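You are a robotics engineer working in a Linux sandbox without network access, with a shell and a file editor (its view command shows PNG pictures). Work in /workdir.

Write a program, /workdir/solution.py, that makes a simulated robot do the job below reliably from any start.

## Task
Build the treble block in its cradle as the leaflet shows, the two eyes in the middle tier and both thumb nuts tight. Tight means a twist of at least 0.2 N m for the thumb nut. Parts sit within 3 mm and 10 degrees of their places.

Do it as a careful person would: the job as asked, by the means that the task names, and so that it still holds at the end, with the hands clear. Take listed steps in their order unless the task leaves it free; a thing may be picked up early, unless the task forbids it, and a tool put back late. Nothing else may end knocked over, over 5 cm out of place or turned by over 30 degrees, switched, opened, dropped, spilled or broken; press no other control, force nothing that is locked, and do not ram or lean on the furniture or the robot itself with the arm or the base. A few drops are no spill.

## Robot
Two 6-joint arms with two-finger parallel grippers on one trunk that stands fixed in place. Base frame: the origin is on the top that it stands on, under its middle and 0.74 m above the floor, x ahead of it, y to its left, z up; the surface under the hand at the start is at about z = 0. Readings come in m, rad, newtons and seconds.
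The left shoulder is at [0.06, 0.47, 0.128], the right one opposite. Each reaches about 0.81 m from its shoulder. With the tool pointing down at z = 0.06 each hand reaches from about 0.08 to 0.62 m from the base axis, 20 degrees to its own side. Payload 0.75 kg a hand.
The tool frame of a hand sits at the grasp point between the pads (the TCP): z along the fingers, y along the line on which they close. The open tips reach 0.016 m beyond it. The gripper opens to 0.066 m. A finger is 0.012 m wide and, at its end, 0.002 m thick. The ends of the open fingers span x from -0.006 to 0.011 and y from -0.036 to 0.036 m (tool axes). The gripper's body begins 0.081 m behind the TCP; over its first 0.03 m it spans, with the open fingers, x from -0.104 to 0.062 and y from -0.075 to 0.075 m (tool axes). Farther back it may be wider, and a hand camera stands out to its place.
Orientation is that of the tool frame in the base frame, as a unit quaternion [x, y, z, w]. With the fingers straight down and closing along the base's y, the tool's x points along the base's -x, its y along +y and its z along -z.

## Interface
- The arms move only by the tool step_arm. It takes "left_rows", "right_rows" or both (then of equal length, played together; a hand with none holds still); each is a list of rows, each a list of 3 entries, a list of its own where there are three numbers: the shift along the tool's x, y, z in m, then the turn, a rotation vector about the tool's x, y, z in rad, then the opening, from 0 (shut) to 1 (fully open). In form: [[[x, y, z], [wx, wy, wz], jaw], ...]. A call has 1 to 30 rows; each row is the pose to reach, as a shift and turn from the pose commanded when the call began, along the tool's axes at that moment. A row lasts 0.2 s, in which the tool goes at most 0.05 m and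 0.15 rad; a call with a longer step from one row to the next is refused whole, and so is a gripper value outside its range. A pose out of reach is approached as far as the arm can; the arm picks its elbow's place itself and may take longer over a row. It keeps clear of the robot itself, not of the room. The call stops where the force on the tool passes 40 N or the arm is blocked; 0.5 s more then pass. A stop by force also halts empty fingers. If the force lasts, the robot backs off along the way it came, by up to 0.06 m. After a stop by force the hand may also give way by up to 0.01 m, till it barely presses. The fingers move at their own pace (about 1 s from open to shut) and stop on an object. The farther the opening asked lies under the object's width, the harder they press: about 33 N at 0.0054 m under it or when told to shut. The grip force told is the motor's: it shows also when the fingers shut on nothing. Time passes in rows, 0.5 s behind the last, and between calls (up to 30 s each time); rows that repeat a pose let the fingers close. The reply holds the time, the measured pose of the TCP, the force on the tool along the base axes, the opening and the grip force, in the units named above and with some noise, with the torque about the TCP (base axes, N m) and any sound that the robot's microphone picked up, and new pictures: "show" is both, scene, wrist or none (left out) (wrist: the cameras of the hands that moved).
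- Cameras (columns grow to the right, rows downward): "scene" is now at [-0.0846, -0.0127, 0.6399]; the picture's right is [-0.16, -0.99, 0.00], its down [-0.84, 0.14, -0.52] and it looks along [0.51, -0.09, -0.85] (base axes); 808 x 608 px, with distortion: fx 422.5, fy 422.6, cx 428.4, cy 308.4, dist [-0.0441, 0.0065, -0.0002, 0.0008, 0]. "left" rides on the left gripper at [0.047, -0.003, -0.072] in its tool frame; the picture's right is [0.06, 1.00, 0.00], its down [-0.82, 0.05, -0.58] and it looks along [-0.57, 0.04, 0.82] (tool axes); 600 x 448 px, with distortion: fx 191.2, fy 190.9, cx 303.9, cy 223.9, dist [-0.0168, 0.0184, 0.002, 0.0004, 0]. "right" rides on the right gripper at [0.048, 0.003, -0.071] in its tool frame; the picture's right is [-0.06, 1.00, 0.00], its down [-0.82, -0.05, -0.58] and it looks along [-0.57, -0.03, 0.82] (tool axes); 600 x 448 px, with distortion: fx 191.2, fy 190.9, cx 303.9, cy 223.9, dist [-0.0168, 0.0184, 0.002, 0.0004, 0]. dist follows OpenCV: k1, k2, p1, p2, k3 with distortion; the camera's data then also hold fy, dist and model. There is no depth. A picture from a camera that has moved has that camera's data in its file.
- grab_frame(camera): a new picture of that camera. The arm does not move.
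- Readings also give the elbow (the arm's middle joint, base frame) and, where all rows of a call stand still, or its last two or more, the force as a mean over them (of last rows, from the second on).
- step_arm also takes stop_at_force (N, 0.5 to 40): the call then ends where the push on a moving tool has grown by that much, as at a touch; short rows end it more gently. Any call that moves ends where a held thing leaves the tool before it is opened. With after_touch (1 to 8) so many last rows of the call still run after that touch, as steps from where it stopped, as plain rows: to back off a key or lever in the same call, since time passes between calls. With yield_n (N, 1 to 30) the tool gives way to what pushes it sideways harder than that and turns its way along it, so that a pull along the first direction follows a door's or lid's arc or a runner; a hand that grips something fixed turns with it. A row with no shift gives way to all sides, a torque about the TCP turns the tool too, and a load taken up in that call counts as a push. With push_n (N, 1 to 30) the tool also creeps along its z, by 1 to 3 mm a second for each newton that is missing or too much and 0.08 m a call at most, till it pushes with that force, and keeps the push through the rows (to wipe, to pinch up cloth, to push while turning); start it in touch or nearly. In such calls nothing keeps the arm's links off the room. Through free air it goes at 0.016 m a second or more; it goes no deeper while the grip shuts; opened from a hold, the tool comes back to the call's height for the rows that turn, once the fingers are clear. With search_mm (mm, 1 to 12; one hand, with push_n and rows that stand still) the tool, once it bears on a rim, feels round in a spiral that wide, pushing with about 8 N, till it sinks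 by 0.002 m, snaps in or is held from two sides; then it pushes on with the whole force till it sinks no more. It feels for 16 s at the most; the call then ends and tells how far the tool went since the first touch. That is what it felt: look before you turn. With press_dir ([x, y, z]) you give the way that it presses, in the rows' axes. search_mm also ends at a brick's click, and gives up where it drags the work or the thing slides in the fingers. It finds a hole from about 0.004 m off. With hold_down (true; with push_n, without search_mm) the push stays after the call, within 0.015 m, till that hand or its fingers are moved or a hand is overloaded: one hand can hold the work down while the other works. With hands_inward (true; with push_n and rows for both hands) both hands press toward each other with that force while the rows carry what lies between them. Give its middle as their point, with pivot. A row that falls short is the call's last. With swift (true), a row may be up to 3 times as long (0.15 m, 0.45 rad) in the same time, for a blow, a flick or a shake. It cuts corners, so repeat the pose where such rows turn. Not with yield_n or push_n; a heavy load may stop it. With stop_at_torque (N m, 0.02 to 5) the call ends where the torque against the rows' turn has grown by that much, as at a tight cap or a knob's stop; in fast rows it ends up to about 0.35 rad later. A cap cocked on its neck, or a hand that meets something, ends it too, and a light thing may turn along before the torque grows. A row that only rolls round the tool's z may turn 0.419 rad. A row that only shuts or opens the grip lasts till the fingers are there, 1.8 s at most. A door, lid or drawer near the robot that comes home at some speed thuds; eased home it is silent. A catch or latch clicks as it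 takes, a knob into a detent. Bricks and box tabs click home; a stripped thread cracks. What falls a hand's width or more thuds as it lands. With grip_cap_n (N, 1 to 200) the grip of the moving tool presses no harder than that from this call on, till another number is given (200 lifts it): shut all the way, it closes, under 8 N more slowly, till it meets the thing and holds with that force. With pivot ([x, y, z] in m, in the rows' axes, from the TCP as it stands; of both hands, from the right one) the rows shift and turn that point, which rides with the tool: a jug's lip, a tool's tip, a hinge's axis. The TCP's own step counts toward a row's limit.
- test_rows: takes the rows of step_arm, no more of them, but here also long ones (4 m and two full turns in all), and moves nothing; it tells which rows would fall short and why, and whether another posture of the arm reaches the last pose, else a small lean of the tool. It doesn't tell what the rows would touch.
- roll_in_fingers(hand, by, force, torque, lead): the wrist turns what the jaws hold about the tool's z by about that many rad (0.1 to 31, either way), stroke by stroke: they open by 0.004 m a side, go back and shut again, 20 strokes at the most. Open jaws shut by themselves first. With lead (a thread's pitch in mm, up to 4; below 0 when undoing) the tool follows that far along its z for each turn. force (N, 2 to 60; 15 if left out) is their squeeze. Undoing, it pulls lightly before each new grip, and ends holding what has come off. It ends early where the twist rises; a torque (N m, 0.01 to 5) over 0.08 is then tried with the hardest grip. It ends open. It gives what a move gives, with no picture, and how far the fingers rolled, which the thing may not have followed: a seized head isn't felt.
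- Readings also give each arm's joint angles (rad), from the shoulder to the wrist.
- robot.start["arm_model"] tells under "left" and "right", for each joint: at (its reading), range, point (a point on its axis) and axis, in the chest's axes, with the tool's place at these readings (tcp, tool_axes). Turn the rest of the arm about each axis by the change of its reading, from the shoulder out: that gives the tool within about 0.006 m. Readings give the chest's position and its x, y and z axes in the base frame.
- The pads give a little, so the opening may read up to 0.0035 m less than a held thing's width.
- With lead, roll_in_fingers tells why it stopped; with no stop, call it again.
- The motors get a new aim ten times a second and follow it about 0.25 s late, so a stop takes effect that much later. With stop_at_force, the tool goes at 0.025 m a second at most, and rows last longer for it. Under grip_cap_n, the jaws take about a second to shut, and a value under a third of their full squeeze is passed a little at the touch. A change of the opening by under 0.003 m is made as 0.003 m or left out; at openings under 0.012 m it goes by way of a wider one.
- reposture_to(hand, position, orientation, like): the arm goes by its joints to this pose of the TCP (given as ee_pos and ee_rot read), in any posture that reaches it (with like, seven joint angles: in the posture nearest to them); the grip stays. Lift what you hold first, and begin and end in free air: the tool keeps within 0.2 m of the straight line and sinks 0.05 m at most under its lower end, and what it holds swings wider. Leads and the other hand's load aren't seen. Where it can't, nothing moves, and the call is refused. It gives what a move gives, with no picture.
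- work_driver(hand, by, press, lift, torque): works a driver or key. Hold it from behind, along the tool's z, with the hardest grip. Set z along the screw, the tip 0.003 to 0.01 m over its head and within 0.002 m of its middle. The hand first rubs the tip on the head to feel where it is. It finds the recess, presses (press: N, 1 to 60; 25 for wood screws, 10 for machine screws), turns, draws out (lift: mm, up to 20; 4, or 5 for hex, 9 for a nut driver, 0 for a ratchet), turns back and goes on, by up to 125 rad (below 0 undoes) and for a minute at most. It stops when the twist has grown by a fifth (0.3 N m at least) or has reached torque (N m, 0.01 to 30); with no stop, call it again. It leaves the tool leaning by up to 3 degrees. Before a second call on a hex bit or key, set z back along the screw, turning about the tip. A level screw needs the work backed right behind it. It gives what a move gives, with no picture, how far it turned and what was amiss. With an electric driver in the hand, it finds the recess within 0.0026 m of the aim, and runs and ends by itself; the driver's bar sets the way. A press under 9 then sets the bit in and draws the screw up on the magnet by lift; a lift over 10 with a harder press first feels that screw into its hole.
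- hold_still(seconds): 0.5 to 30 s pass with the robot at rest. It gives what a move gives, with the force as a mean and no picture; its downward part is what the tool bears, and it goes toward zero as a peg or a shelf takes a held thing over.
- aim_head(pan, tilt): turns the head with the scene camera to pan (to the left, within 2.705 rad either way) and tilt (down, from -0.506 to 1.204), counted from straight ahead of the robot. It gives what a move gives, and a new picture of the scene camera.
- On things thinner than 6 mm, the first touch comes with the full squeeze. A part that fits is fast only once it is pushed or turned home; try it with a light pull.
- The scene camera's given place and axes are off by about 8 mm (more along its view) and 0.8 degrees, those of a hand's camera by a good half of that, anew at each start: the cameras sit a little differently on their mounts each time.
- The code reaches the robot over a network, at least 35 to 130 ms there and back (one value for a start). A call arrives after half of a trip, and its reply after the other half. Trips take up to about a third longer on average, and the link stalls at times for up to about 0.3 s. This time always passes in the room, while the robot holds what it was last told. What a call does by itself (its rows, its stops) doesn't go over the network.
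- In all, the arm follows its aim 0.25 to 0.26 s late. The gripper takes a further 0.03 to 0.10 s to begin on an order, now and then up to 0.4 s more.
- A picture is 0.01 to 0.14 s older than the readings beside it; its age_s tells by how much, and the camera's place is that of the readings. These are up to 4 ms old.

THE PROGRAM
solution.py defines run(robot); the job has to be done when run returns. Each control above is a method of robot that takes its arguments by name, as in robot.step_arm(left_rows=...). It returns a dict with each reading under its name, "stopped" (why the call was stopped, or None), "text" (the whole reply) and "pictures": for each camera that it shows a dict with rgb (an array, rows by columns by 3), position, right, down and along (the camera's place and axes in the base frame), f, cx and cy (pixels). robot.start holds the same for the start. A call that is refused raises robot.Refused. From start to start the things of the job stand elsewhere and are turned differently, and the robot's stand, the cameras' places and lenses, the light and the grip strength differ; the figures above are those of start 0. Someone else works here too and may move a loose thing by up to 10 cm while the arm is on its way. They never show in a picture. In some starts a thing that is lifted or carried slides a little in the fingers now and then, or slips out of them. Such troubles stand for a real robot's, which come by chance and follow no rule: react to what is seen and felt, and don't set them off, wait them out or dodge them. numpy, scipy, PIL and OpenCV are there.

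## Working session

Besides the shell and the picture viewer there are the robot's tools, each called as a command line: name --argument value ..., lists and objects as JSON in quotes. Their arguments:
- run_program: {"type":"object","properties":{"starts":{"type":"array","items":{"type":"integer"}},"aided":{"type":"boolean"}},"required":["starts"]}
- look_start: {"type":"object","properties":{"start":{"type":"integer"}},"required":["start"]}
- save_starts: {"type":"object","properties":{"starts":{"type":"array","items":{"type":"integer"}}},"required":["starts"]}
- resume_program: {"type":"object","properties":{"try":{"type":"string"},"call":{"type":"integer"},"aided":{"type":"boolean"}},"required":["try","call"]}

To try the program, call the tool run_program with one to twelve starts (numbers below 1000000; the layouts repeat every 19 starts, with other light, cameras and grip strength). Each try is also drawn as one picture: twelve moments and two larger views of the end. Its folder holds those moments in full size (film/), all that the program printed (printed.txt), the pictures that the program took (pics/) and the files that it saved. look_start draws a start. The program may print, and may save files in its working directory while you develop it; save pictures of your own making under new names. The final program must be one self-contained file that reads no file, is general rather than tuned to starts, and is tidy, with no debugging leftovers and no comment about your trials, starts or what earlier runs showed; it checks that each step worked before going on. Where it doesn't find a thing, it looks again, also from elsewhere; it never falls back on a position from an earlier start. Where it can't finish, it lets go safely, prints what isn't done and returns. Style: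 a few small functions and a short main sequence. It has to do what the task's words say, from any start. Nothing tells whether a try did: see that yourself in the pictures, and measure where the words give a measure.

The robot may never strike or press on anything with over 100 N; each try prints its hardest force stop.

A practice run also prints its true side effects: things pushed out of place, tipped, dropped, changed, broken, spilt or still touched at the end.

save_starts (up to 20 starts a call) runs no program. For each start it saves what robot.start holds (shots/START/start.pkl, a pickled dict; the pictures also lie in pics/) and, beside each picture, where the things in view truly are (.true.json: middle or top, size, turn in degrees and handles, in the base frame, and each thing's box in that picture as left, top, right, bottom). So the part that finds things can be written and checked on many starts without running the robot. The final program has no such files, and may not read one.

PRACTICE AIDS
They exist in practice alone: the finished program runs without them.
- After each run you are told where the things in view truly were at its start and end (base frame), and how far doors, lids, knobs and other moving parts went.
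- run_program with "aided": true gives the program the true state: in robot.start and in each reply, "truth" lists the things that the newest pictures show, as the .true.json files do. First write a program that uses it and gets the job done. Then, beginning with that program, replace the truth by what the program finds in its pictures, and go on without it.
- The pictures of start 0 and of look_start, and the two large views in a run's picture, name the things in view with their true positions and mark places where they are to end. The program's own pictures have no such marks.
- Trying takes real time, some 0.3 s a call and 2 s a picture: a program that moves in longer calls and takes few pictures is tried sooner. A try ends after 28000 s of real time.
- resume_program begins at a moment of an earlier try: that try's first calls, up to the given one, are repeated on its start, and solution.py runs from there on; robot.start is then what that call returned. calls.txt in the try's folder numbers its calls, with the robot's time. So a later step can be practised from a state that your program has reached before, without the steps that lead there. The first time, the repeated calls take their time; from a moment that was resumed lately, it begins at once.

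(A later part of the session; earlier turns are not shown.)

run_program --starts '[114,119]' --aided false

```text
start 114: the program ran to its end; ended at 988 s after 273 calls; force stops 0; side effects: none; picture: runs/035_start114/film.png
truly, at the start (base frame, m): bolted cheek middle [0.313, 0.063, 0.054], turned -6.0 degrees; wooden spacer middle [0.448, 0.13, 0.009], turned -10.0 degrees; wooden spacer middle [0.512, 0.216, 0.009], turned 129.0 degrees; sheave bush middle [0.525, -0.232, 0.008], turned 172.0 degrees; block sheave middle [0.447, -0.232, 0.008], turned -64.0 degrees; block partition middle [0.598, -0.505, 0.005], turned -145.0 degrees; large eye spacer middle [0.349, 0.316, 0.009], turned -102.0 degrees; small eye spacer middle [0.599, 0.236, 0.009], turned -130.0 degrees; sheave bush middle [0.553, -0.274, 0.008], turned -46.0 degrees; block sheave middle [0.339, -0.232, 0.008], turned -117.0 degrees; block partition middle [0.496, -0.04, 0.005], turned 124.0 degrees; wooden spacer middle [0.371, 0.185, 0.009], turned 107.0 degrees; wooden spacer middle [0.13, 0.298, 0.009], turned 138.0 degrees; sheave bush middle [0.176, -0.221, 0.008], turned 124.0 degrees; block sheave middle [0.192, -0.455, 0.008], turned 32.0 degrees; strapped cheek middle [0.21, -0.07, 0.007], turned 154.0 degrees
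truly, at the end (base frame, m): bolted cheek middle [0.391, -0.07, 0.066], turned 90.0 degrees; wooden spacer middle [0.448, 0.13, 0.009], turned -10.0 degrees; wooden spacer middle [0.512, 0.216, 0.009], turned 129.0 degrees; sheave bush middle [0.391, -0.07, 0.059], turned -161.0 degrees; block sheave middle [0.391, -0.071, 0.032], turned -34.0 degrees; block partition middle [0.391, -0.07, 0.046], turned -90.0 degrees; large eye spacer middle [0.39, -0.139, 0.059], turned -90.0 degrees; small eye spacer middle [0.39, -0.009, 0.059], turned 90.0 degrees; sheave bush middle [0.553, -0.274, 0.008], turned -46.0 degrees; block sheave middle [0.391, -0.071, 0.059], turned 138.0 degrees; block partition middle [0.496, -0.04, 0.005], turned 124.0 degrees; wooden spacer middle [0.391, -0.119, 0.032], turned -90.0 degrees; wooden spacer middle [0.391, -0.021, 0.032], turned 91.0 degrees; block sheave middle [0.192, -0.455, 0.008], turned 32.0 degrees; strapped cheek middle [0.21, -0.07, 0.007], turned 154.0 degrees; thumb nut middle [0.357, -0.344, 0.007], turned 165.0 degrees
[269 L96] Stopped, as no way was found to bring a partition to its place. Not fitted: partition, wooden spacer, wooden spacer, bush, sheave, strapped cheek, nut, nut
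real 774 cpu 77

start 119: the program ran to its end; ended at 1893 s after 587 calls; force stops 0; side effects: none; picture: runs/035_start119/film.png
truly, at the start (base frame, m): bolted cheek middle [0.51, 0.134, 0.054], turned 76.0 degrees; wooden spacer middle [0.311, 0.037, 0.009], turned -62.0 degrees; wooden spacer middle [0.388, 0.181, 0.009], turned -65.0 degrees; sheave bush middle [0.265, 0.126, 0.008], turned 93.0 degrees; block sheave middle [0.225, -0.132, 0.008], turned 142.0 degrees; block partition middle [0.341, -0.206, 0.005], turned 92.0 degrees; large eye spacer middle [0.528, 0.315, 0.009], turned -144.0 degrees; small eye spacer middle [0.425, 0.276, 0.009], turned -163.0 degrees; sheave bush middle [0.235, -0.01, 0.008], turned 56.0 degrees; block sheave middle [0.37, -0.345, 0.008], turned 32.0 degrees; block partition middle [0.506, -0.247, 0.005], turned -10.0 degrees; wooden spacer middle [0.222, 0.055, 0.009], turned -158.0 degrees; wooden spacer middle [0.34, 0.373, 0.009], turned 109.0 degrees; sheave bush middle [0.546, -0.347, 0.008], turned 126.0 degrees; block sheave middle [0.151, -0.333, 0.008], turned -160.0 degrees; strapped cheek middle [0.509, 0.005, 0.007], turned 170.0 degrees
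truly, at the end (base frame, m): bolted cheek middle [0.39, -0.02, 0.066], turned 89.0 degrees; wooden spacer middle [0.389, -0.069, 0.032], turned -91.0 degrees; wooden spacer middle [0.391, 0.029, 0.086], turned 89.0 degrees; block sheave middle [0.39, -0.021, 0.059], turned 2.0 degrees; block partition middle [0.39, -0.02, 0.046], turned -91.0 degrees; large eye spacer middle [0.389, -0.089, 0.059], turned -91.0 degrees; small eye spacer middle [0.391, 0.041, 0.059], turned 90.0 degrees; block sheave middle [0.391, -0.021, 0.032], turned -58.0 degrees; block partition middle [0.39, -0.02, 0.073], turned -91.0 degrees; wooden spacer middle [0.391, 0.029, 0.032], turned 89.0 degrees; wooden spacer middle [0.389, -0.069, 0.086], turned -90.0 degrees; block sheave middle [0.391, -0.02, 0.086], turned 57.0 degrees; strapped cheek middle [0.39, -0.02, 0.102], turned 89.0 degrees; thumb nut middle [0.391, 0.026, 0.115], turned -98.0 degrees; thumb nut middle [0.389, -0.066, 0.115], turned -16.0 degrees
er 1.40 (array([0.434, 0.144, 0.   ]), 'tilt 0')
[77 L21] slid? wooden spacer 0.92 0.00 [  -3.     0.1   -4.1    0.6 -133.    12.9]
[77 L22] wiggle wooden spacer 56 12.2 [   3.    -1.    14.3  -15.4 -133.4  -11. ] [-10.9   9.4   5.5]
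[79 L23] wiggle wooden spacer 56 14.0 [   5.2    1.2   -0.8    3.9 -151.1  -15.1] [-9.5  8.  -1.2]
[97 L31] wiggle wooden spacer 74 7.2 [ 0.4 -0.1 -2.4 -0.4 -5.8  0.2] [2.3 3.6 4.6]
[136 L45] slid? sheave 0.88 0.68 [-0.5 -0.1  1.1 -4.8 23.4 -1.4]
[150 L52] pressed 18 13 8.1 [  1.7  -0.    0.3   2.7 -10.1 299. ] [-13.5 -14.    5.3]
[151 L53] after [  0.9   0.1   0.4   2.   -7.6 299.4] 0.90
[168 L62] wiggle partition 57 6.9 [ 0.6 -0.5 -3.6 -3.5 -3.7  4.5] [5.8 7.  4.4]
[263 L104] pressed 18 13 10.7 [  0.    0.5   3.8   7.4  -1.3 300.2] [-11.7 -13.6   6.4]
[264 L105] after [  0.   -0.3   3.9  -2.6  -1.6 301.2] 0.72
[266 L105] pressed 24 13 3.9 [  0.6   0.7  -1.5   6.  -11.1 297.7] [-11.1 -11.7  13. ]
[267 L106] after [ -0.3   0.4  -1.3  -1.   -5.4 299.9] 0.75
[276 L111] slid? partition 0.82 0.37 [-0.8 -0.   2.1 -1.4 13.1 -4.2]
[281 L115] slid? partition 0.84 0.67 [  0.7   0.3  -0.3  14.  -16.4  -0.7]
[281 L116] wiggle partition 30 6.8 [ 0.4  0.3 -3.  22.  29.   8.2] [2.5 2.1 3.6]
[333 L139] slid? wooden spacer 0.95 0.54 [ 0.9  0.2 -0.8  5.8 18.8 13.8]
[369 L157] pressed 18 13 13.7 [ -0.1  -0.9   8.3   0.6   2.9 295.8] [-13.1 -13.    6.3]
[370 L158] slid? sheave 0.84 0.67 [-0.1 -0.  -1.3 -3.9 34.  -1.4]
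[370 L159] after [ -0.3  -0.5  10.2 -29.4  17.5 297.2] 0.87
[372 L159] pressed 24 13 10.2 [  0.   -0.4   3.9 -21.8  13.5 294.5] [-10.5 -11.1  10.5]
[373 L160] after [ -0.4  -0.5   4.  -20.6  11.9 295.8] 0.79
[375 L160] pressed 24 13 4.0 [ -0.1   0.4   1.5 -18.9  13.2 295. ] [-11.8 -12.7  11.8]
[376 L161] after [ -0.2  -0.3   1.5 -23.    9.2 297.6] 0.82
[378 L161] pressed 28 13 1.5 [ -0.    1.2   0.6 -13.4   7.4 289.7] [-12.7 -13.6  15.3]
[379 L162] slid? sheave 0.82 0.25 [  1.7  -0.3   1.2   2.3 -12.1   0.6]
[379 L163] after [ -0.9  -0.3   0.2  -7.1  -2.3 298.9] 0.89
[496 L197] tight after 11 5.1 [0.25 0.22 0.17 0.29] 26.5
[514 L204] slid? nut 0.86 0.24 [-0.5 -0.2 -3.1  0.1 -5.2 -0. ]
[514 L205] wiggle nut 0 5.5 [ 0.4 -0.5  4.2  0.6 12.1  1. ] [-2.9 -5.3  7.9]
[523 L210] slid? nut 0.80 0.35 [  0.3   0.1  -3.9   0.1 -45.9   0. ]
[523 L211] wiggle nut 0 4.3 [  1.3   1.1  -1.3 -11.  -15.7  -0.7] [-7.9 -9.6  0.2]
[581 L222] tight after 11 6.0 [0.18 0.18 0.29] 25.7
[583 L222] The block is built and both nuts are tight.
real 2569 cpu 99
```

```bash
cd /workdir && ls runs | tail -4 && tail -25 runs/035_start114/detail.txt | cut -c1-200 && head -40 runs/035_start119/printed.txt | cut -c1-200
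```

```text
033_start47
034_start47
035_start114
035_start119
[242 L83]   line 61 [-0.9  0.1 -1.7  1.6  1.7  2.5] 0.73
[243 L84]   line 61 [-0.7 -0.3 -1.2  1.  -2.1  0.8] 0.69
[244 L85]   line 61 [  0.6   1.2   1.6   4.2 -10.3   1.4] 0.63
[245 L86]   line 61 [ 1.2 -0.2 -0.  -0.  -1.6  0.2] 0.63
[246 L87]   line 61 [ 0.2 -0.9  1.2  4.2 -4.5  1.2] 0.69
[247 L87]   lower 47 [ 0.2 -0.3  0.3 -1.8 -1.8  2. ] [3.2 4.3 6.1]
[248 L87]   lower 32 [ 0.4 -0.5 -1.  -1.5  0.5 -1.6] [-1.7 -0.5  4.7]
[249 L87]   lower 16 [-0.2 -0.4  0.9 -2.3 -4.3 -0.3] [4.2 3.9 5.6]
[250 L87]   lower 0 [ 0.1 -0.3  0.2 -2.4 -1.6 -1.5] [3.1 1.5 5.9]
[252 L88]   put [ -0.3  -0.4  -0.3   0.2 -13.8   0. ] share 0.84
[253 L88]   STEP 9 sheave
[253 L88] plan sheave 0.6 right direct w 52 lean -5 drop 0 take 0.2 put 0.5 [ 0.35 -0.23]
[255 L89]   pick [-0.2  0.6  0.2] share 0.87
[256 L90]   pick [0.1 0.2 0.3] share 0.86
[257 L90]   width 49.6 of 51.7 27.1
[260 L93]   line 61 [ 0.1  0.7 -0.4  0.4  2.6 -3.2] 0.79
[261 L93]   lower 47 [ 0.9  0.5 -1.8 -1.8  0.6 -4.9] [3.6 4.1 5.4]
[262 L93]   lower 30 [ 0.8  0.6 -1.4 -0.5  1.3 -3.2] [2.8 3.4 4.8]
[263 L94]   line 20 [ 0.8 -0.7 -2.3  1.6 -4.4  1.2] 0.78
[264 L95]   line 20 [-0.  -0.3  0.6 -1.4 -4.9 -1.7] 0.81
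[265 L95]   lower 6 [-0.3  0.4 -1.7 -1.2 -2.  -0.8] [3.6 4.6 4.2]
[266 L95]   lower 0 [ 0.4  0.9  0.3 -0.7  1.1 -0.7] [1.9 4.4 4.7]
[268 L96]   put [ 0.3  0.8 -0.4  4.5 -2.8  0. ] share 0.89
[269 L96]   STEP 10 partition
[269 L96] Stopped, as no way was found to bring a partition to its place. Not fitted: partition, wooden spacer, wooden spacer, bush, sheave, strapped cheek, nut, nut
[35 L-1] examine large eye [0.541 0.32  0.008] 3
[38 L1] fit large eye 1.30 (array([0.55 , 0.327, 0.   ]), 'tilt 0')
[53 L10] Trying again, as the wooden spacer is not where it was
[55 L11] examine wooden spacer [0.377 0.072 0.008] 3
[59 L12] examine wooden spacer [0.437 0.143 0.008] 3
[63 L14] fit wooden spacer 1.40 (array([0.434, 0.144, 0.   ]), 'tilt 0')
[77 L21] slid? wooden spacer 0.92 0.00 [  -3.     0.1   -4.1    0.6 -133.    12.9]
[77 L22] wiggle wooden spacer 56 12.2 [   3.    -1.    14.3  -15.4 -133.4  -11. ] [-10.9   9.4   5.5]
[79 L23] wiggle wooden spacer 56 14.0 [   5.2    1.2   -0.8    3.9 -151.1  -15.1] [-9.5  8.  -1.2]
[97 L31] wiggle wooden spacer 74 7.2 [ 0.4 -0.1 -2.4 -0.4 -5.8  0.2] [2.3 3.6 4.6]
[136 L45] slid? sheave 0.88 0.68 [-0.5 -0.1  1.1 -4.8 23.4 -1.4]
[150 L52] pressed 18 13 8.1 [  1.7  -0.    0.3   2.7 -10.1 299. ] [-13.5 -14.    5.3]
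[151 L53] after [  0.9   0.1   0.4   2.   -7.6 299.4] 0.90
[168 L62] wiggle partition 57 6.9 [ 0.6 -0.5 -3.6 -3.5 -3.7  4.5] [5.8 7.  4.4]
[263 L104] pressed 18 13 10.7 [  0.    0.5   3.8   7.4  -1.3 300.2] [-11.7 -13.6   6.4]
[264 L105] after [  0.   -0.3   3.9  -2.6  -1.6 301.2] 0.72
[266 L105] pressed 24 13 3.9 [  0.6   0.7  -1.5   6.  -11.1 297.7] [-11.1 -11.7  13. ]
[267 L106] after [ -0.3   0.4  -1.3  -1.   -5.4 299.9] 0.75
[276 L111] slid? partition 0.82 0.37 [-0.8 -0.   2.1 -1.4 13.1 -4.2]
[281 L115] slid? partition 0.84 0.67 [  0.7   0.3  -0.3  14.  -16.4  -0.7]
[281 L116] wiggle partition 30 6.8 [ 0.4  0.3 -3.  22.  29.   8.2] [2.5 2.1 3.6]
[333 L139] slid? wooden spacer 0.95 0.54 [ 0.9  0.2 -0.8  5.8 18.8 13.8]
[369 L157] pressed 18 13 13.7 [ -0.1  -0.9   8.3   0.6   2.9 295.8] [-13.1 -13.    6.3]
[370 L158] slid? sheave 0.84 0.67 [-0.1 -0.  -1.3 -3.9 34.  -1.4]
[370 L159] after [ -0.3  -0.5  10.2 -29.4  17.5 297.2] 0.87
[372 L159] pressed 24 13 10.2 [  0.   -0.4   3.9 -21.8  13.5 294.5] [-10.5 -11.1  10.5]
[373 L160] after [ -0.4  -0.5   4.  -20.6  11.9 295.8] 0.79
[375 L160] pressed 24 13 4.0 [ -0.1   0.4   1.5 -18.9  13.2 295. ] [-11.8 -12.7  11.8]
[376 L161] after [ -0.2  -0.3   1.5 -23.    9.2 297.6] 0.82
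[378 L161] pressed 28 13 1.5 [ -0.    1.2   0.6 -13.4   7.4 289.7] [-12.7 -13.6  15.3]
[379 L162] slid? sheave 0.82 0.25 [  1.7  -0.3   1.2   2.3 -12.1   0.6]
[379 L163] after [ -0.9  -0.3   0.2  -7.1  -2.3 298.9] 0.89
[496 L197] tight after 11 5.1 [0.25 0.22 0.17 0.29] 26.5
[514 L204] slid? nut 0.86 0.24 [-0.5 -0.2 -3.1  0.1 -5.2 -0. ]
[514 L205] wiggle nut 0 5.5 [ 0.4 -0.5  4.2  0.6 12.1  1. ] [-2.9 -5.3  7.9]
[523 L210] slid? nut 0.80 0.35 [  0.3   0.1  -3.9   0.1 -45.9   0. ]
[523 L211] wiggle nut 0 4.3 [  1.3   1.1  -1.3 -11.  -15.7  -0.7] [-7.9 -9.6  0.2]
[581 L222] tight after 11 6.0 [0.18 0.18 0.29] 25.7
[583 L222] The block is built and both nuts are tight.
real 2569 cpu 99
```

View /workdir/runs/035_start119/film.png

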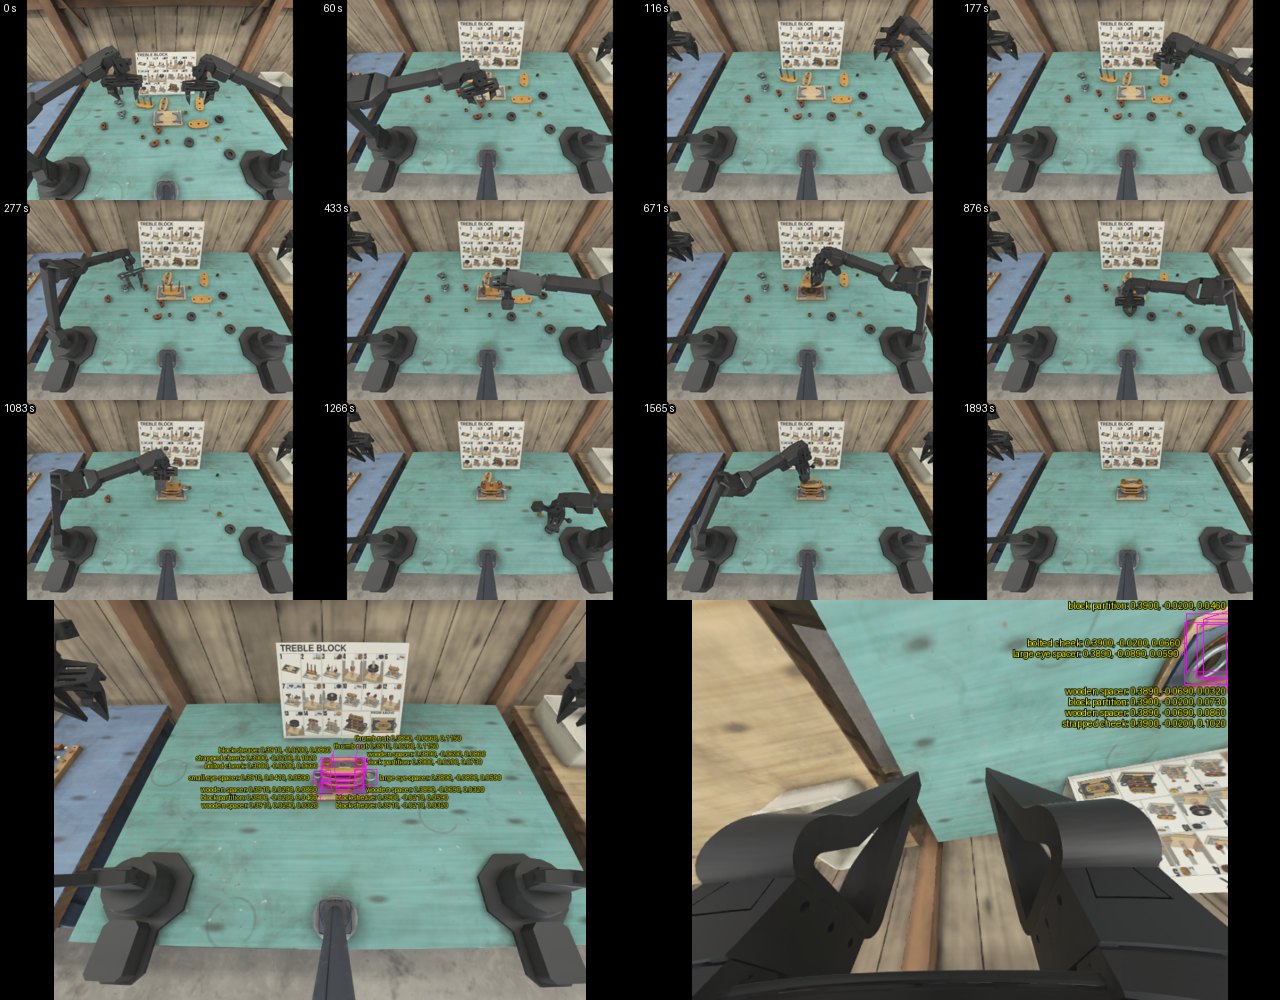

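```bash
cd /workdir; cat w/snap.py w/t40.py; grep -n "plan " runs/035_start114/detail.txt | cut -c1-150; grep -n "table" runs/035_start114/detail.txt; grep -n "plan " runs/035_start119/detail.txt | cut -c1-150
```

```text
"""load a snapshot of a run offline"""
from dev import *
import io
class _U(pickle.Unpickler):
    def persistent_load(s,n): return None if n in('robot','none','reply') else globals()[n]
def snap(run,k): return _U(io.BytesIO(pickle.load(open(glob.glob(f'runs/{run}*/states.pkl')[0],'rb'))[k][1])).load()
from snap import *
run,k=sys.argv[1],int(sys.argv[2]); w=snap(run,k); c=w.one('cradle').T[:3,3]; w.leaflet[:,1]=c[1]+np.array([-.21,.21,-.21,.21])-.002
st=steps()[k]; take,put,to=plan_move(w,w.loose(st[0]),seat_for(w,*st),[]); a=take.arm; T=forward(a.joints_for(take.tool),a.side); print(T[:3,3],gap(T,pose(p=shoulder(a.side))),to.place()[:3,3])
5:[36 L-1] plan bolted cheek 1.9 right direct w 12 lean -25 drop 0 take 0.6 put 0.5 [0.32 0.06]
13:[50 L5] plan wooden spacer 3.6 left direct w 28 lean -35 drop 0 take 0.4 put 1.4 [0.14 0.3 ]
28:[72 L13] plan wooden spacer 5.5 left stopover w 28 lean -5 drop 0 take 0.3 put 0.2 [0.38 0.18]
35:[85 L19] plan wooden spacer 3.0 right direct w 54 lean 5 drop 0 take 0.4 put 0.4 [0.13 0.05]
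49:[108 L26] plan bush 2.8 right direct w 19 lean -35 drop 0 take 0.3 put 0.6 [ 0.18 -0.22]
62:[124 L33] plan sheave 0.7 right direct w 52 lean 5 drop 0 take 0.2 put 0.3 [ 0.45 -0.23]
78:[143 L42] plan partition 0.9 right direct w 58 lean 5 drop 0 take 0.4 put 0.3 [ 0.6  -0.51]
93:[162 L50] plan small eye 5.5 left stopover w 53 lean 15 drop 0 take 0.4 put 0.3 [0.62 0.25]
100:[177 L56] plan small eye 2.0 right direct w 53 lean -25 drop 0 take 0.5 put 0.7 [ 0.28 -0.  ]
114:[198 L64] plan large eye 7.2 left stopover w 54 lean -5 drop 0 take 0.3 put 0.2 [0.36 0.34]
121:[214 L70] plan large eye 2.7 right direct w 54 lean -5 drop 0 take 0.4 put 0.3 [0.16 0.03]
135:[235 L78] plan bush 0.8 right direct w 19 lean 5 drop 0 take 0.3 put 0.3 [ 0.53 -0.23]
150:[253 L88] plan sheave 0.6 right direct w 52 lean -5 drop 0 take 0.2 put 0.5 [ 0.35 -0.23]
1:[8 L-1] table [ 0.002 -0.74   0.798  0.575] [ 0.644 -0.272  0.644  0.148] []
7:[38 L1] plan bolted cheek 2.4 left direct w 12 lean -25 drop 0 take 1.0 put 0.6 [0.51 0.13]
17:[51 L9] plan wooden spacer 2.9 left direct w 28 lean -35 drop 0 take 0.5 put 0.6 [0.39 0.18]
22:[63 L14] plan wooden spacer 3.2 left direct w 54 lean -15 drop 0 take 0.3 put 0.7 [0.23 0.06]
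37:[82 L24] plan wooden spacer 3.4 right direct w 28 lean -35 drop 0 take 0.8 put 0.7 [0.31 0.04]
52:[104 L32] plan bush 2.9 left direct w 19 lean -35 drop 0 take 0.4 put 0.7 [0.27 0.13]
65:[123 L39] plan sheave 4.0 right direct w 52 lean -15 drop 7 take 0.2 put 3.6 [ 0.37 -0.35]
88:[154 L54] plan partition 1.0 right direct w 58 lean -15 drop 0 take 0.2 put 0.5 [ 0.34 -0.21]
103:[174 L63] plan small eye 1.0 left direct w 53 lean -15 drop 0 take 0.2 put 0.5 [0.44 0.28]
117:[194 L71] plan large eye 7.5 left stopover w 54 lean -5 drop 0 take 0.4 put 0.3 [0.55 0.33]
125:[208 L78] plan large eye 2.8 right direct w 54 lean -5 drop 0 take 0.3 put 0.6 [0.16 0.  ]
140:[230 L87] plan bush 1.1 right direct w 19 lean -15 drop 0 take 0.4 put 0.5 [ 0.23 -0.01]
155:[248 L97] plan sheave 0.9 right direct w 52 lean -15 drop 0 take 0.2 put 0.5 [ 0.22 -0.13]
172:[270 L107] plan partition 1.1 right direct w 58 lean -15 drop 0 take 0.4 put 0.5 [ 0.5  -0.25]
188:[287 L117] plan wooden spacer 1.4 left direct w 28 lean -15 drop 0 take 0.4 put 0.8 [0.43 0.14]
201:[307 L126] plan wooden spacer 3.2 left stopover w 28 lean -5 drop 0 take 0.2 put 0.2 [0.35 0.37]
209:[321 L133] plan wooden spacer 0.8 right direct w 28 lean 5 drop 0 take 0.3 put 0.3 [0.16 0.03]
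222:[339 L142] plan bush 1.1 right direct w 19 lean -15 drop 0 take 0.4 put 0.5 [ 0.54 -0.35]
234:[354 L150] plan sheave 1.1 right direct w 52 lean -15 drop 0 take 0.4 put 0.5 [ 0.15 -0.33]
255:[382 L164] plan strapped cheek 24.6 left direct w 58 lean 25 drop 0 take 20.0 put 1.6 [0.51 0.  ]
267:[402 L172] plan nut 18.6 right stopover w 25 lean -0 drop 0 take 0.3 put 0.2 [ 0.24 -0.3 ]
274:[417 L178] plan nut 16.0 left direct w 25 lean -0 drop 0 take 0.2 put 15.7 [ 0.16 -0.  ]
337:[498 L197] plan nut 1.3 right direct w 25 lean -0 drop 0 take 0.3 put 0.9 [ 0.43 -0.14]
```

```bash
cd /workdir && cat s/c_view.py | sed -n 150,288p; cat s/d_belief.py
```

```text
        uv = np.zeros((*x.shape, 2), np.float32)
        uv[self.seen] = view.pixels(points[self.seen])
        log = np.log(cv2.remap(view.rgb, uv, None, cv2.INTER_LINEAR) + 8)
        bare = self.seen & (log[..., 1] - log[..., 0] > 0.12)
        log -= np.median(log[bare], 0) if bare.any() else 0
        self.colour = np.dstack([log[..., 0] - log[..., 1], log[..., 2] - log[..., 1], log.mean(2)])
        colours = self.colour[self.seen]
        far = {name: (((colours - mean) / spread) ** 2).sum(1) for name, (mean, spread) in MATERIALS.items()}
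        least = np.minimum(np.min(list(far.values()), 0), 12)
        self.suits = {name: np.zeros(x.shape, np.float32) for name in far}
        for name in far:
            self.suits[name][self.seen] = 2 * np.exp((least - far[name]) / 6) - 1
        self.suits["post"] = np.max([self.suits["post"], self.suits["steel"], np.minimum(self.suits["oak"], 0)], 0)
        self.stuff = self.seen & (self.suits["table"] < 0)

    def furniture(self):
        """The table's bounds, and the corners of the leaflet, which leans back from a notch in the bare top."""
        bare = cv2.erode((self.suits["table"] > 0.5).astype(np.uint8), np.ones((5, 5)))
        _, labels, stats, _ = cv2.connectedComponentsWithStats(bare)
        bare = labels == 1 + stats[1:, cv2.CC_STAT_AREA].argmax()
        bounds = TABLE[0] + np.percentile(np.argwhere(bare)[:, ::-1], [0.2, 99.8], axis=0) * CELL
        y = TABLE[0, 1] + np.arange(len(bare)) * CELL
        far = TABLE[0, 0] + (bare * np.arange(bare.shape[1])).max(1) * CELL
        notch = (far < bounds[1, 0] - 0.1) & (abs(y - bounds[:, 1].mean()) < 0.36)
        if notch.sum() * CELL < 0.3:
            raise Trouble("the leaflet is not in sight")
        foot = np.median(far[notch]) + 0.008
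        middle = np.percentile(y[notch & (far < foot + 0.02)], [0.5, 99.5]).mean()
        return bounds, np.array([[foot + back, middle + side, z] for back, z in ((0, 0), (0.155, 0.26))
                                 for side in (-A3_WIDTH / 2, A3_WIDTH / 2)])

    def cells(self, points):
        """Where points in the room show on the map."""
        drop = (self.eye[2] - SIGHT_LEVEL) / np.maximum(self.eye[2] - points[:, 2:], 0.02)
        return (self.eye[:2] + (points[:, :2] - self.eye[:2]) * drop - TABLE[0]) / CELL

    def stencil(self, kind, T):
        """A mask for each material of the thing, the cell of their corner, and the whole outline."""
        def cells(loop, z):
            return self.cells(apply(T, np.c_[loop, np.full(len(loop), z)]))
        faces = []
        for prism in SHAPES[kind]:
            top = [cells(loop, prism.z1) for loop in prism.loops]
            if prism.side:
                both = np.vstack([top[0], cells(prism.loops[0], prism.z0)]).astype(np.float32)
                faces.append((prism.side, cv2.convexHull(both)[:, 0]))
            faces += [(prism.top, top[0])] + [(None, hole) for hole in top[1:]]
        corner = np.floor(np.vstack([face for _, face in faces]).min(0)).astype(int)
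        size = np.ceil(np.vstack([face for _, face in faces]).max(0)).astype(int) - corner + 1
        names, label = [None, *MATERIALS], np.full(size[::-1], -1, np.int16)
        for name, face in faces:
            face = [np.round((face - corner) * 16).astype(np.int32)]
            cv2.fillPoly(label, face, names.index(name), shift=4)
            cv2.polylines(label, face, True, 0, shift=4)
        used = {name for name, _ in faces if name}
        return {name: (label == names.index(name)).astype(np.float32) for name in used}, corner, label >= 0

    @staticmethod
    def window(image, corner, shape):
        rows, columns = (np.arange(corner[1 - k], corner[1 - k] + shape[k]) for k in (0, 1))
        return image.take(rows, 0, mode="clip").take(columns, 1, mode="clip")

    def match(self, kind, T, reach):
        """The best place for a thing within reach cells of T: summed score, mean score and pose."""
        masks, corner, outline = self.stencil(kind, T)
        shape = np.array(outline.shape) + 2 * reach[::-1]
        score = sum(cv2.matchTemplate(self.window(self.suits[name], corner - reach, shape), mask, cv2.TM_CCORR)
                    for name, mask in masks.items())
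        _, best, _, at = cv2.minMaxLoc(score)
        return best, best / sum(mask.sum() for mask in masks.values()), shifted(T, np.r_[(at - reach) * CELL, 0])

    def best_fit(self, kind, middle, reach):
        alike = LOOKS_ALIKE[kind]
        yaws = np.arange(0, 2 * np.pi / alike, np.radians(15))
        best = max((self.match(kind, flat(*middle, yaw), reach) for yaw in yaws), key=lambda fit: fit[0])
        for step in np.radians([6, 3]):
            turns = (-step, 0, step) if alike < 3 else (0,)
            best = max((self.match(kind, best[2] @ flat(yaw=t), np.array([4, 4])) for t in turns), key=lambda f: f[0])
        return best

    def inside(self, rows, columns):
        return np.clip(rows, 0, len(self.seen) - 1), np.clip(columns, 0, self.seen.shape[1] - 1)

    def strike(self, kind, T):
        """Takes a thing off the map. Returns the share of bare table in what shows around it."""
        _, corner, outline = self.stencil(kind, T)
        wide, snug = (cv2.dilate(np.pad(outline, 6).astype(np.uint8), np.ones((n, n))) > 0 for n in (13, 3))
        ring = self.window(self.suits["table"], corner - 6, wide.shape)[wide & ~snug]
        rows, columns = np.nonzero(snug)
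        cells = self.inside(rows + corner[1] - 6, columns + corner[0] - 6)
        self.stuff[cells] = False
        for name in MATERIALS:
            self.suits[name][cells] = 0 if name == "table" else -0.3
        return (ring > 0).sum() / max(1, (ring != 0).sum())

    def things(self, kinds):
        """Kind, pose and score of whatever lies on the table and has not been struck off."""
        found = []
        solid = cv2.morphologyEx(self.stuff.astype(np.uint8), cv2.MORPH_OPEN, np.ones((3, 3)))
        count, labels = cv2.connectedComponents(cv2.dilate(solid, np.ones((3, 3))))
        for patch in (labels == n for n in range(1, count)):
            while True:
                fits = []
                for kind in kinds:
                    main = max(SHAPES[kind], key=lambda prism: prism.radius)
                    cells = np.argwhere(patch & (self.suits[main.top] > 0.3))[:, ::-1]
                    if len(cells) > 0.25 * cv2.contourArea((main.loops[0] / CELL).astype(np.float32)):
                        middle = TABLE[0] + (cells.min(0) + cells.max(0)) / 2 * CELL
                        fits.append((*self.best_fit(kind, middle, np.ptp(cells, axis=0) // 2 + 8), kind))
                fits = [fit for fit in fits if fit[1] > 0.42]
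                if not fits:
                    break
                _, score, T, kind = max(fits, key=lambda fit: fit[0] * fit[1] ** 0.5)
                if self.strike(kind, T) > 0.3:
                    found.append((kind, T, score))
        return found

    def explain(self, things):
        """Takes known things off the map, but for the cells in which something else shows on top of them."""
        explained = np.zeros(self.seen.shape, bool)
        for kind, T in things:
            masks, corner, _ = self.stencil(kind, T)
            for name, mask in masks.items():
                rows, columns = np.nonzero(cv2.dilate(np.pad(mask, 2), np.ones((5, 5))))
                cells = self.inside(rows + corner[1] - 2, columns + corner[0] - 2)
                explained[cells] |= self.suits[name][cells] > 0
        self.suits["brass"] = np.maximum(self.suits["brass"], 0.6 * self.suits["oak"])  # so it looks in bright light
        self.suits["mirror"] = np.minimum(self.suits["mirror"], 0)  # shadows look the same
        for suit in self.suits.values():
            suit[explained] = np.minimum(suit[explained], 0)

    def blobs(self, kind):
        """The middles of the patches that have the colour of this kind of part, the nearest to its size first."""
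        main = max(SHAPES[kind], key=lambda prism: prism.radius)
        share = cv2.blur((self.suits[main.top] > 0.3).astype(np.float32), (5, 5))
        _, _, stats, middles = cv2.connectedComponentsWithStats((share > 0.35).astype(np.uint8))
        size = stats[1:, cv2.CC_STAT_AREA] / cv2.contourArea((main.loops[0] / CELL).astype(np.float32))
        return [np.r_[TABLE[0] + middles[1 + k] * CELL, SIGHT_LEVEL] for k in np.argsort(abs(np.log(size)))
                if size[k] > 0.3]

# ---------------------------------------------------------------- what is known, and how well

LYING = spread((15, 15, 0.05), (0.3, 0.3, 200))


class Belief:
    """A Kalman filter over poses and joint errors, six numbers to each unknown."""

    def __init__(self):
        self.unknowns, self.P = [], np.zeros((0, 0))

    def slot(self, unknown):
        k = 6 * self.unknowns.index(unknown)
        return slice(k, k + 6)

    def doubt(self, unknown, sigma, keep=0.0):
        """Adds doubt about an unknown; keep is the share that stays of what was known."""
        if unknown not in self.unknowns:
            self.unknowns.append(unknown)
            self.P = np.pad(self.P, (0, 6))
        k = self.slot(unknown)
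        self.P[k] *= keep
        self.P[:, k] *= keep
        self.P[k, k] += np.diag(sigma ** 2) if sigma.ndim == 1 else sigma @ sigma.T

    def slopes(self, links, thing):
        """How the thing moves before the camera, in its own frame, as each unknown changes."""
        J = np.zeros((6, len(self.P)))
        back = inv(thing.place())
        for unknown, frame, gear in links:
            J[:, self.slot(unknown)] -= adjoint(back @ frame) @ gear
        for unknown, frame, gear in thing.links():
            J[:, self.slot(unknown)] += adjoint(back @ frame) @ gear
        return J

    def attach(self, thing, arm):
        """From now on the thing's pose counts from this arm's tool."""
        F = np.eye(len(self.P))
        F[self.slot(thing)] = self.slopes(arm.links(), thing)
        self.P = F @ self.P @ F.T
        thing.T, thing.holder, arm.load = inv(arm.tool()) @ thing.T, arm, thing

    def update(self, camera, evidence, rounds):
        """Takes in evidence(round), a list of (thing, H, g), anew in each round as the unknowns move."""
        moved = np.zeros(len(self.P))
        floor = np.diag(spread(0.1, 2) ** 2)
        for step in rounds:
            H, g, links = np.zeros_like(self.P), np.zeros(len(self.P)), camera.links()
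            for thing, H1, g1 in evidence(step):
                J = self.slopes(links, thing)
                capped = J.T @ np.linalg.inv(np.eye(6) + H1 @ floor)
                H, g = H + capped @ H1 @ J, g + capped @ g1
            blend = np.eye(len(H)) + self.P @ H
            change = np.linalg.solve(blend, self.P @ g - moved)
            moved += change
            for unknown, part in zip(self.unknowns, change.reshape(-1, 6)):
                unknown.change(part)
        self.P = np.linalg.solve(blend, self.P)
        self.P = (self.P + self.P.T) / 2


class Error:
    """Six numbers by which a model is off."""

    def __init__(self, sigma):
        self.sigma, self.value = sigma, np.zeros(6)

    def change(self, by):
        self.value = self.value + by


class Thing:
    """A part. Its pose T counts from the base, or from the tool while an arm holds it."""

    def __init__(self, kind, T):
        self.kind, self.T, self.holder, self.built, self.share = kind, T, None, False, 1.0

    def change(self, by):
        self.T = self.T @ twist(by * [1, 1, 1, 1, 1, LOOKS_ALIKE[self.kind] < 3])

    def place(self):
        return self.holder.tool() @ self.T if self.holder else self.T

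    def links(self):
        return (self.holder.links() if self.holder else []) + [(self, self.place(), np.eye(6))]


class Camera:
    """A camera on an arm, or on the head, with the error of its mount."""

    def __init__(self, name, arm=None):
        self.name, self.arm, self.mount = name, arm, None
        self.error = Error(spread(6, 10) if arm is None else spread(4, 6))

    def place(self):
        return (self.arm.tool() if self.arm else np.eye(4)) @ self.mount @ twist(self.error.value)

    def links(self):
        return (self.arm.links() if self.arm else []) + [(self.error, self.place(), np.eye(6))]

    def view(self, reply):
        view = View(reply["pictures"][self.name])
        if self.arm is None:
            self.mount = view.told
        elif self.mount is None:
            self.mount = inv(forward(self.arm.q, self.name)) @ view.told
        return view
```

```bash
cd /workdir && sed -n 22,36p runs/035_start119/detail.txt | cut -c1-170; echo; sed -n 274,460p runs/035_start119/detail.txt | cut -c1-150
```

```text
[63 L14] plan wooden spacer 3.2 left direct w 54 lean -15 drop 0 take 0.3 put 0.7 [0.23 0.06]
[66 L15]   pick [-1.2 -0.6  1.5] share 0.79
[67 L16]   pick [ 0.2 -0.5  1. ] share 0.81
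[68 L16]   width 51.9 of 53.6 25.9
[72 L19]   line 101 [ 0.2  0.4 -0.1 -2.   5.1  2.2] 0.96
[73 L19]   lower 87 [ 0.2  0.  -0.6  7.1 -3.8  3.2] [ 3.5 -3.4  6.6]
[74 L20]   line 88 [ 0.4 -0.1 -1.4  5.7 -5.5 -0.6] 0.92
[75 L20]   lower 74 [-0.6 -0.3  0.3  3.9  2.4  0.1] [ 4.9 -4.6  8.2]
[76 L20]   lower 56 [-3.2 -1.5 12.2 -7.  20.4 -0.4] [ 7.8 -5.7 18.6]
[77 L21] slid? wooden spacer 0.92 0.00 [  -3.     0.1   -4.1    0.6 -133.    12.9]
[77 L22] wiggle wooden spacer 56 12.2 [   3.    -1.    14.3  -15.4 -133.4  -11. ] [-10.9   9.4   5.5]
[78 L22]   bear [   3.1   -1.    14.   -14.3 -132.3  -10.1] [  9.8 -11.8  18. ]
[79 L23] wiggle wooden spacer 56 14.0 [   5.2    1.2   -0.8    3.9 -151.1  -15.1] [-9.5  8.  -1.2]
[81 L24]   put [ 0.4  0.3  0.6 -1.8 -1.8  2.7] share 0.83
[82 L24]   STEP 2 wooden spacer

[417 L178] plan nut 16.0 left direct w 25 lean -0 drop 0 take 0.2 put 15.7 [ 0.16 -0.  ]
[423 L179]   pick [0.4 1.2 1.1] share 0.78
[424 L180]   pick [-1.1 -0.1 -1.7] share 0.78
[425 L180]   width 24.6 of 25.2 25.7
[428 L183]   line 11 [ 0.9  0.5 -3.1  8.6 -3.   1.1] 0.74
[429 L184]   line 11 [-0.5  0.5 -1.3 -1.4 -2.6  0.7] 0.81
[430 L185]   line 11 [0.9 0.8 1.2 1.8 0.8 0.9] 0.77
[431 L186]   line 11 [-0.4  0.8 -2.3  1.2 -5.  -2. ] 0.79
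[432 L186]   lower 0 [-0.8  0.8  1.7 17.2 -3.7 -1.8] [-10.1  14.2  -3. ]
[434 L186]   stroke 0 False q 2.70 lag 3 w 24.6 [-9.4, 10.3, 1.3] [-0.05, -0.31, 0.09]
[435 L187]   regrip [-0.3  0.2 -5.7] share 0.69 z 114.8
[438 L187]   stroke 1 False q 2.70 lag 3 w 24.1 [-9.3, 12.0, 0.8] [-0.11, -0.33, 0.09]
[439 L188]   regrip [-0.3  0.1 -6.7] share 0.72 z 114.0
[442 L188]   stroke 2 False q 2.70 lag 3 w 24.1 [8.4, -8.0, 7.9] [0.31, 0.3, 0.01]
[443 L189]   regrip [-6.8 -6.  -2.8] share 0.00 z 114.2
[446 L189]   stroke 3 False q 2.69 lag 10 w 24.1 [-5.0, 7.4, 3.3] [-0.08, -0.22, 0.07]
[447 L190]   regrip [-0.6  0.  -2.9] share 0.75 z 112.8
[450 L190]   stroke 4 False q 2.69 lag 9 w 24.4 [-5.4, 6.7, 1.6] [0.0, 0.03, 0.03]
[451 L191]   regrip [-0.6 -0.4 -2.8] share 0.75 z 112.0
[454 L191]   stroke 5 False q 2.70 lag 3 w 25.0 [14.5, -19.0, 16.2] [0.46, 0.16, 0.03]
[455 L192]   regrip [-9.5 -7.2 -1.2] share 0.00 z 112.3
[458 L192]   stroke 6 False q 2.70 lag 3 w 24.1 [-12.0, 16.0, 0.0] [-0.18, -0.42, 0.11]
[459 L193]   regrip [-1.5 -1.3 -2.1] share 0.82 z 111.3
[462 L193]   STOP stopped in row 17 (left hand): the torque grew by the amount asked; the commanded pose is now the measured one [] [-0.33, -0.29, -0.
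[463 L193]   stroke 7 True q 0.36 lag 4 w 24.1 [15.4, -19.6, 5.1] [0.38, 0.22, -0.04]
[464 L194]   regrip [ 0.4 -0.1 -1.2] share 0.79 z 110.2
[465 L194]   twist 0.29 lag 23 w 24.4 [391.5  24.9 130. ] 25.8
[466 L194]   twist 0.21 lag 22 w 24.4 [391.5  24.9 129.9] 26.2
[467 L194]   twist 0.25 lag 21 w 24.4 [391.5  25.  129.9] 25.7
[468 L194]   twist 0.19 lag 17 w 24.4 [391.   25.3 130.4] 26.2
[469 L194]   twist 0.18 lag 19 w 24.6 [391.6  25.4 129.9] 25.8
[470 L194]   twist 0.15 lag 17 w 24.6 [391.4  25.1 130.2] 25.8
[471 L194]   twist 0.14 lag 22 w 24.6 [391.5  24.9 130.1] 25.8
[471 L194]   stroke 8 True q -2.44 lag 22 w 24.6 [14.0, -15.5, 5.2] [0.32, 0.27, 0.2]
[472 L195]   regrip [ 0.4 -0.2 -4.7] share 0.70 z 109.6
[474 L195]   twist 0.29 lag 22 w 24.6 [391.7  25.7 129.1] 26.1
[475 L195]   twist 0.21 lag 19 w 24.6 [391.6  25.9 129.1] 26.2
[476 L195]   twist 0.15 lag 10 w 24.6 [391.7  25.6 128.9] 25.8
[477 L195]   twist 0.18 lag 15 w 24.6 [391.6  25.9 129.2] 25.7
[478 L195]   twist 0.14 lag 9 w 24.6 [391.8  25.6 128.9] 26.2
[479 L195]   twist 0.11 lag 11 w 24.6 [391.7  25.2 128.8] 26.3
[480 L195]   twist 0.05 lag 4 w 24.4 [391.6  25.1 128.5] 26.1
[480 L195]   stroke 9 True q -2.25 lag 4 w 24.4 [-18.9, 22.7, -3.0] [-0.36, -0.47, 0.1]
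[481 L196]   regrip [-0.1 -0.4 -1. ] share 0.77 z 109.3
[482 L196]   twist 0.14 lag 12 w 24.6 [391.7  25.3 127.8] 26.0
[483 L196]   twist 0.08 lag 6 w 24.6 [391.9  25.7 128. ] 26.4
[484 L196]   twist -0.02 lag 8 w 24.4 [391.7  25.2 127.6] 26.3
[485 L196]   twist 0.07 lag 4 w 24.4 [391.8  25.2 127.9] 25.8
[486 L196]   twist 0.06 lag 6 w 24.1 [391.9  25.  127.6] 26.3
[487 L196]   twist 0.20 lag 15 w 24.1 [391.8  24.8 127.6] 26.3
[488 L196]   twist 0.27 lag 21 w 24.1 [391.8  24.8 127.6] 26.1
[488 L196]   stroke 10 True q -2.10 lag 21 w 24.1 [-10.6, 13.8, -0.1] [-0.36, -0.33, 0.32]
[489 L197]   regrip [ 0.7 -0.9 -2.3] share 0.77 z 109.2
[490 L197]   twist 0.12 lag 11 w 24.1 [391.6  24.4 126.8] 25.8
[491 L197]   twist 0.16 lag 12 w 24.1 [391.8  24.7 126.7] 25.8
[492 L197]   twist 0.25 lag 21 w 24.1 [391.9  24.8 126.7] 26.0
[493 L197]   twist 0.30 lag 17 w 24.4 [391.8  24.5 126.6] 26.0
[494 L197]   twist 0.30 lag 28 w 24.4 [391.5  24.2 126.7] 26.0
[495 L197]   twist 0.25 lag 22 w 24.6 [391.4  23.8 126.6] 26.5
[496 L197]   twist 0.34 lag 20 w 24.8 [391.   23.5 126.7] 26.5
[496 L197]   stroke 11 True q -1.93 lag 20 w 24.8 [-18.6, 20.7, -4.9] [-0.43, -0.41, 0.39]
[496 L197] tight after 11 5.1 [0.25 0.22 0.17 0.29] 26.5
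[498 L197]   STEP 17 nut
[498 L197] plan nut 1.3 right direct w 25 lean -0 drop 0 take 0.3 put 0.9 [ 0.43 -0.14]
[504 L198]   pick [ 0.3 -1.1 -1. ] share 0.74
[505 L199]   pick [-0.5 -0.3 -0.7] share 0.70
[506 L199]   width 24.8 of 25.2 26.5
[509 L202]   line 11 [-0.2  0.8 -0.9  1.8  3.1 -3.4] 0.81
[510 L203]   line 11 [-0.2  0.4 -0.6  0.8  3.   2.7] 0.86
[511 L203]   lower 0 [-0.4  0.8  5.9  1.7  8.4  3.7] [-4.1 -4.8  6.8]
[512 L203]   bear [-0.5  0.8  5.8  1.7  8.5  3.7] [-6.8 -6.9  8.4]
[513 L203]   bear [-0.2  0.5  5.5  0.9  7.5  3.4] [-0.2  0.4 15.6]
[514 L204] slid? nut 0.86 0.24 [-0.5 -0.2 -3.1  0.1 -5.2 -0. ]
[514 L205] wiggle nut 0 5.5 [ 0.4 -0.5  4.2  0.6 12.1  1. ] [-2.9 -5.3  7.9]
[515 L205]   bear [ 0.2 -0.4  4.1  3.4 15.4  0.7] [-10.1 -13.8   6. ]
[516 L206]   line 11 [-1.2  0.6 -3.   3.   8.1  0.6] 0.81
[517 L207]   line 11 [-1.4  0.5 -2.4  1.7  4.3  1.6] 0.80
[518 L208]   line 11 [ 0.7 -0.8  2.1 -0.1 -4.9  0.2] 0.78
[519 L209]   line 11 [ 0.4  0.7 -1.5 -1.1 -6.1  0.3] 0.80
[520 L209]   lower 0 [-0.6  0.8  4.4  7.5 13.3  2. ] [-0.8 -1.3  8. ]
[521 L209]   bear [-0.4  0.7  4.4  8.3 14.7  1.9] [-14.6 -16.7   2. ]
[522 L209]   bear [-0.   0.4  4.3  7.4 13.   1.9] [ 0.2  0.  14.6]
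[523 L210] slid? nut 0.80 0.35 [  0.3   0.1  -3.9   0.1 -45.9   0. ]
[523 L211] wiggle nut 0 4.3 [  1.3   1.1  -1.3 -11.  -15.7  -0.7] [-7.9 -9.6  0.2]
[525 L211]   STOP stopped in row 5 (right hand): the torque grew by the amount asked; the commanded pose is now the measured one [] [0.28, -0.08, -0.2
[526 L211]   stroke 0 True q 1.03 lag 9 w 22.7 [-5.2, -7.5, -5.3] [0.34, -0.3, 0.09]
[527 L212]   regrip [ 0.8  0.2 -8.7] share 0.81 z 114.4
[530 L212]   stroke 1 False q 2.69 lag 5 w 24.4 [-9.5, -13.0, 0.6] [0.32, -0.12, 0.06]
[531 L213]   regrip [ 0.8  0.5 -3.1] share 0.78 z 113.7
[534 L213]   stroke 2 False q 2.69 lag 5 w 24.1 [-5.4, -6.1, 0.7] [0.22, -0.06, 0.08]
[535 L214]   regrip [ 0.2 -0.1 -1.4] share 0.77 z 112.8
[537 L214]   stroke 3 False q 2.69 lag 7 w 24.1 [-8.6, -9.9, -0.6] [0.26, -0.23, 0.07]
[538 L215]   regrip [ 0.9  0.4 -2.3] share 0.80 z 112.3
[540 L215]   stroke 4 False q 2.69 lag 7 w 24.4 [8.9, 11.0, 8.8] [-0.17, 0.29, 0.03]
[541 L216]   regrip [ 0.8 -0.5 -2.9] share 0.80 z 111.7
[544 L216]   stroke 5 False q 2.69 lag 5 w 24.1 [11.9, 15.5, 12.4] [-0.23, 0.24, 0.04]
[545 L217]   regrip [-1.1 -0.7 -3.5] share 0.76 z 110.8
[548 L217]   stroke 6 False q 2.69 lag 9 w 24.8 [-0.4, -0.5, 5.3] [-0.09, 0.12, 0.09]
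[549 L218]   regrip [ 2.  -1.4 -4. ] share 0.75 z 110.1
[552 L218]   stroke 7 False q 2.68 lag 16 w 25.0 [-12.4, -16.0, -0.3] [0.31, -0.28, 0.11]
[553 L219]   regrip [ 3.7 -1.4 -3.6] share 0.79 z 109.3
[556 L219]   STOP stopped in row 4 (right hand): the torque grew by the amount asked; the commanded pose is now the measured one [] [0.15, 0.03, -0.19
[557 L219]   stroke 8 True q -2.32 lag 4 w 24.1 [-16.1, -20.7, -14.0] [0.3, -0.43, 0.04]
[558 L220]   regrip [-0.1  0.8 -0. ] share 0.77 z 108.9
[559 L220]   twist 0.21 lag 21 w 25.0 [388.8 -67.1 128.9] 26.5
[560 L220]   twist 0.19 lag 15 w 25.0 [389.1 -67.3 129. ] 25.5
[561 L220]   twist 0.13 lag 15 w 25.0 [388.6 -67.2 129.4] 25.8
[562 L220]   twist 0.06 lag 13 w 25.0 [389.4 -67.  129.2] 26.6
[563 L220]   twist 0.08 lag 12 w 25.0 [389.2 -67.2 129.3] 25.8
[564 L220]   twist 0.06 lag 8 w 24.8 [388.9 -67.1 129.5] 26.3
[565 L220]   twist 0.01 lag 13 w 24.8 [389.2 -67.1 129.4] 26.0
[565 L220]   stroke 9 True q -2.43 lag 13 w 24.8 [11.8, 14.1, 5.7] [-0.32, 0.15, 0.07]
[566 L221]   regrip [ 0.4  0.9 -0.2] share 0.80 z 108.7
[567 L221]   twist 0.09 lag 13 w 25.0 [389.  -67.1 128.6] 26.3
[568 L221]   twist 0.06 lag 7 w 24.8 [388.8 -67.  128.6] 26.0
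[569 L221]   twist 0.03 lag 11 w 24.6 [388.1 -67.1 128.7] 25.8
[570 L221]   twist 0.03 lag 9 w 24.6 [388.  -67.  128.8] 25.8
[571 L221]   twist 0.11 lag 10 w 24.4 [387.9 -66.8 128.8] 26.5
[572 L221]   twist 0.17 lag 14 w 24.1 [388.5 -66.8 128.8] 25.7
[573 L221]   twist 0.25 lag 21 w 24.1 [388.1 -66.8 128.8] 26.0
[573 L221]   stroke 10 True q -2.27 lag 21 w 24.1 [-12.4, -14.9, -5.2] [0.33, -0.31, 0.3]
[574 L222]   regrip [-0.2  1.1  1.6] share 0.80 z 108.2
[575 L222]   twist 0.11 lag 14 w 24.1 [389.8 -67.1 129.4] 25.8
[576 L222]   twist 0.19 lag 19 w 24.1 [389.6 -67.2 129.5] 25.9
[577 L222]   twist 0.26 lag 22 w 24.1 [389.3 -67.  129.5] 26.1
[578 L222]   twist 0.32 lag 25 w 24.4 [389.4 -66.9 129.4] 25.7
[579 L222]   twist 0.31 lag 27 w 24.4 [389.4 -66.9 129.5] 26.0
[580 L222]   twist 0.25 lag 23 w 24.6 [389.3 -67.  129.4] 26.2
[581 L222]   twist 0.23 lag 18 w 24.6 [389.6 -67.  129.4] 25.7
[581 L222]   stroke 11 True q -2.10 lag 18 w 24.6 [0.9, 1.2, 0.2] [0.26, -0.24, 0.28]
[581 L222] tight after 11 6.0 [0.18 0.18 0.29] 25.7
[583 L222] The block is built and both nuts are tight.
```

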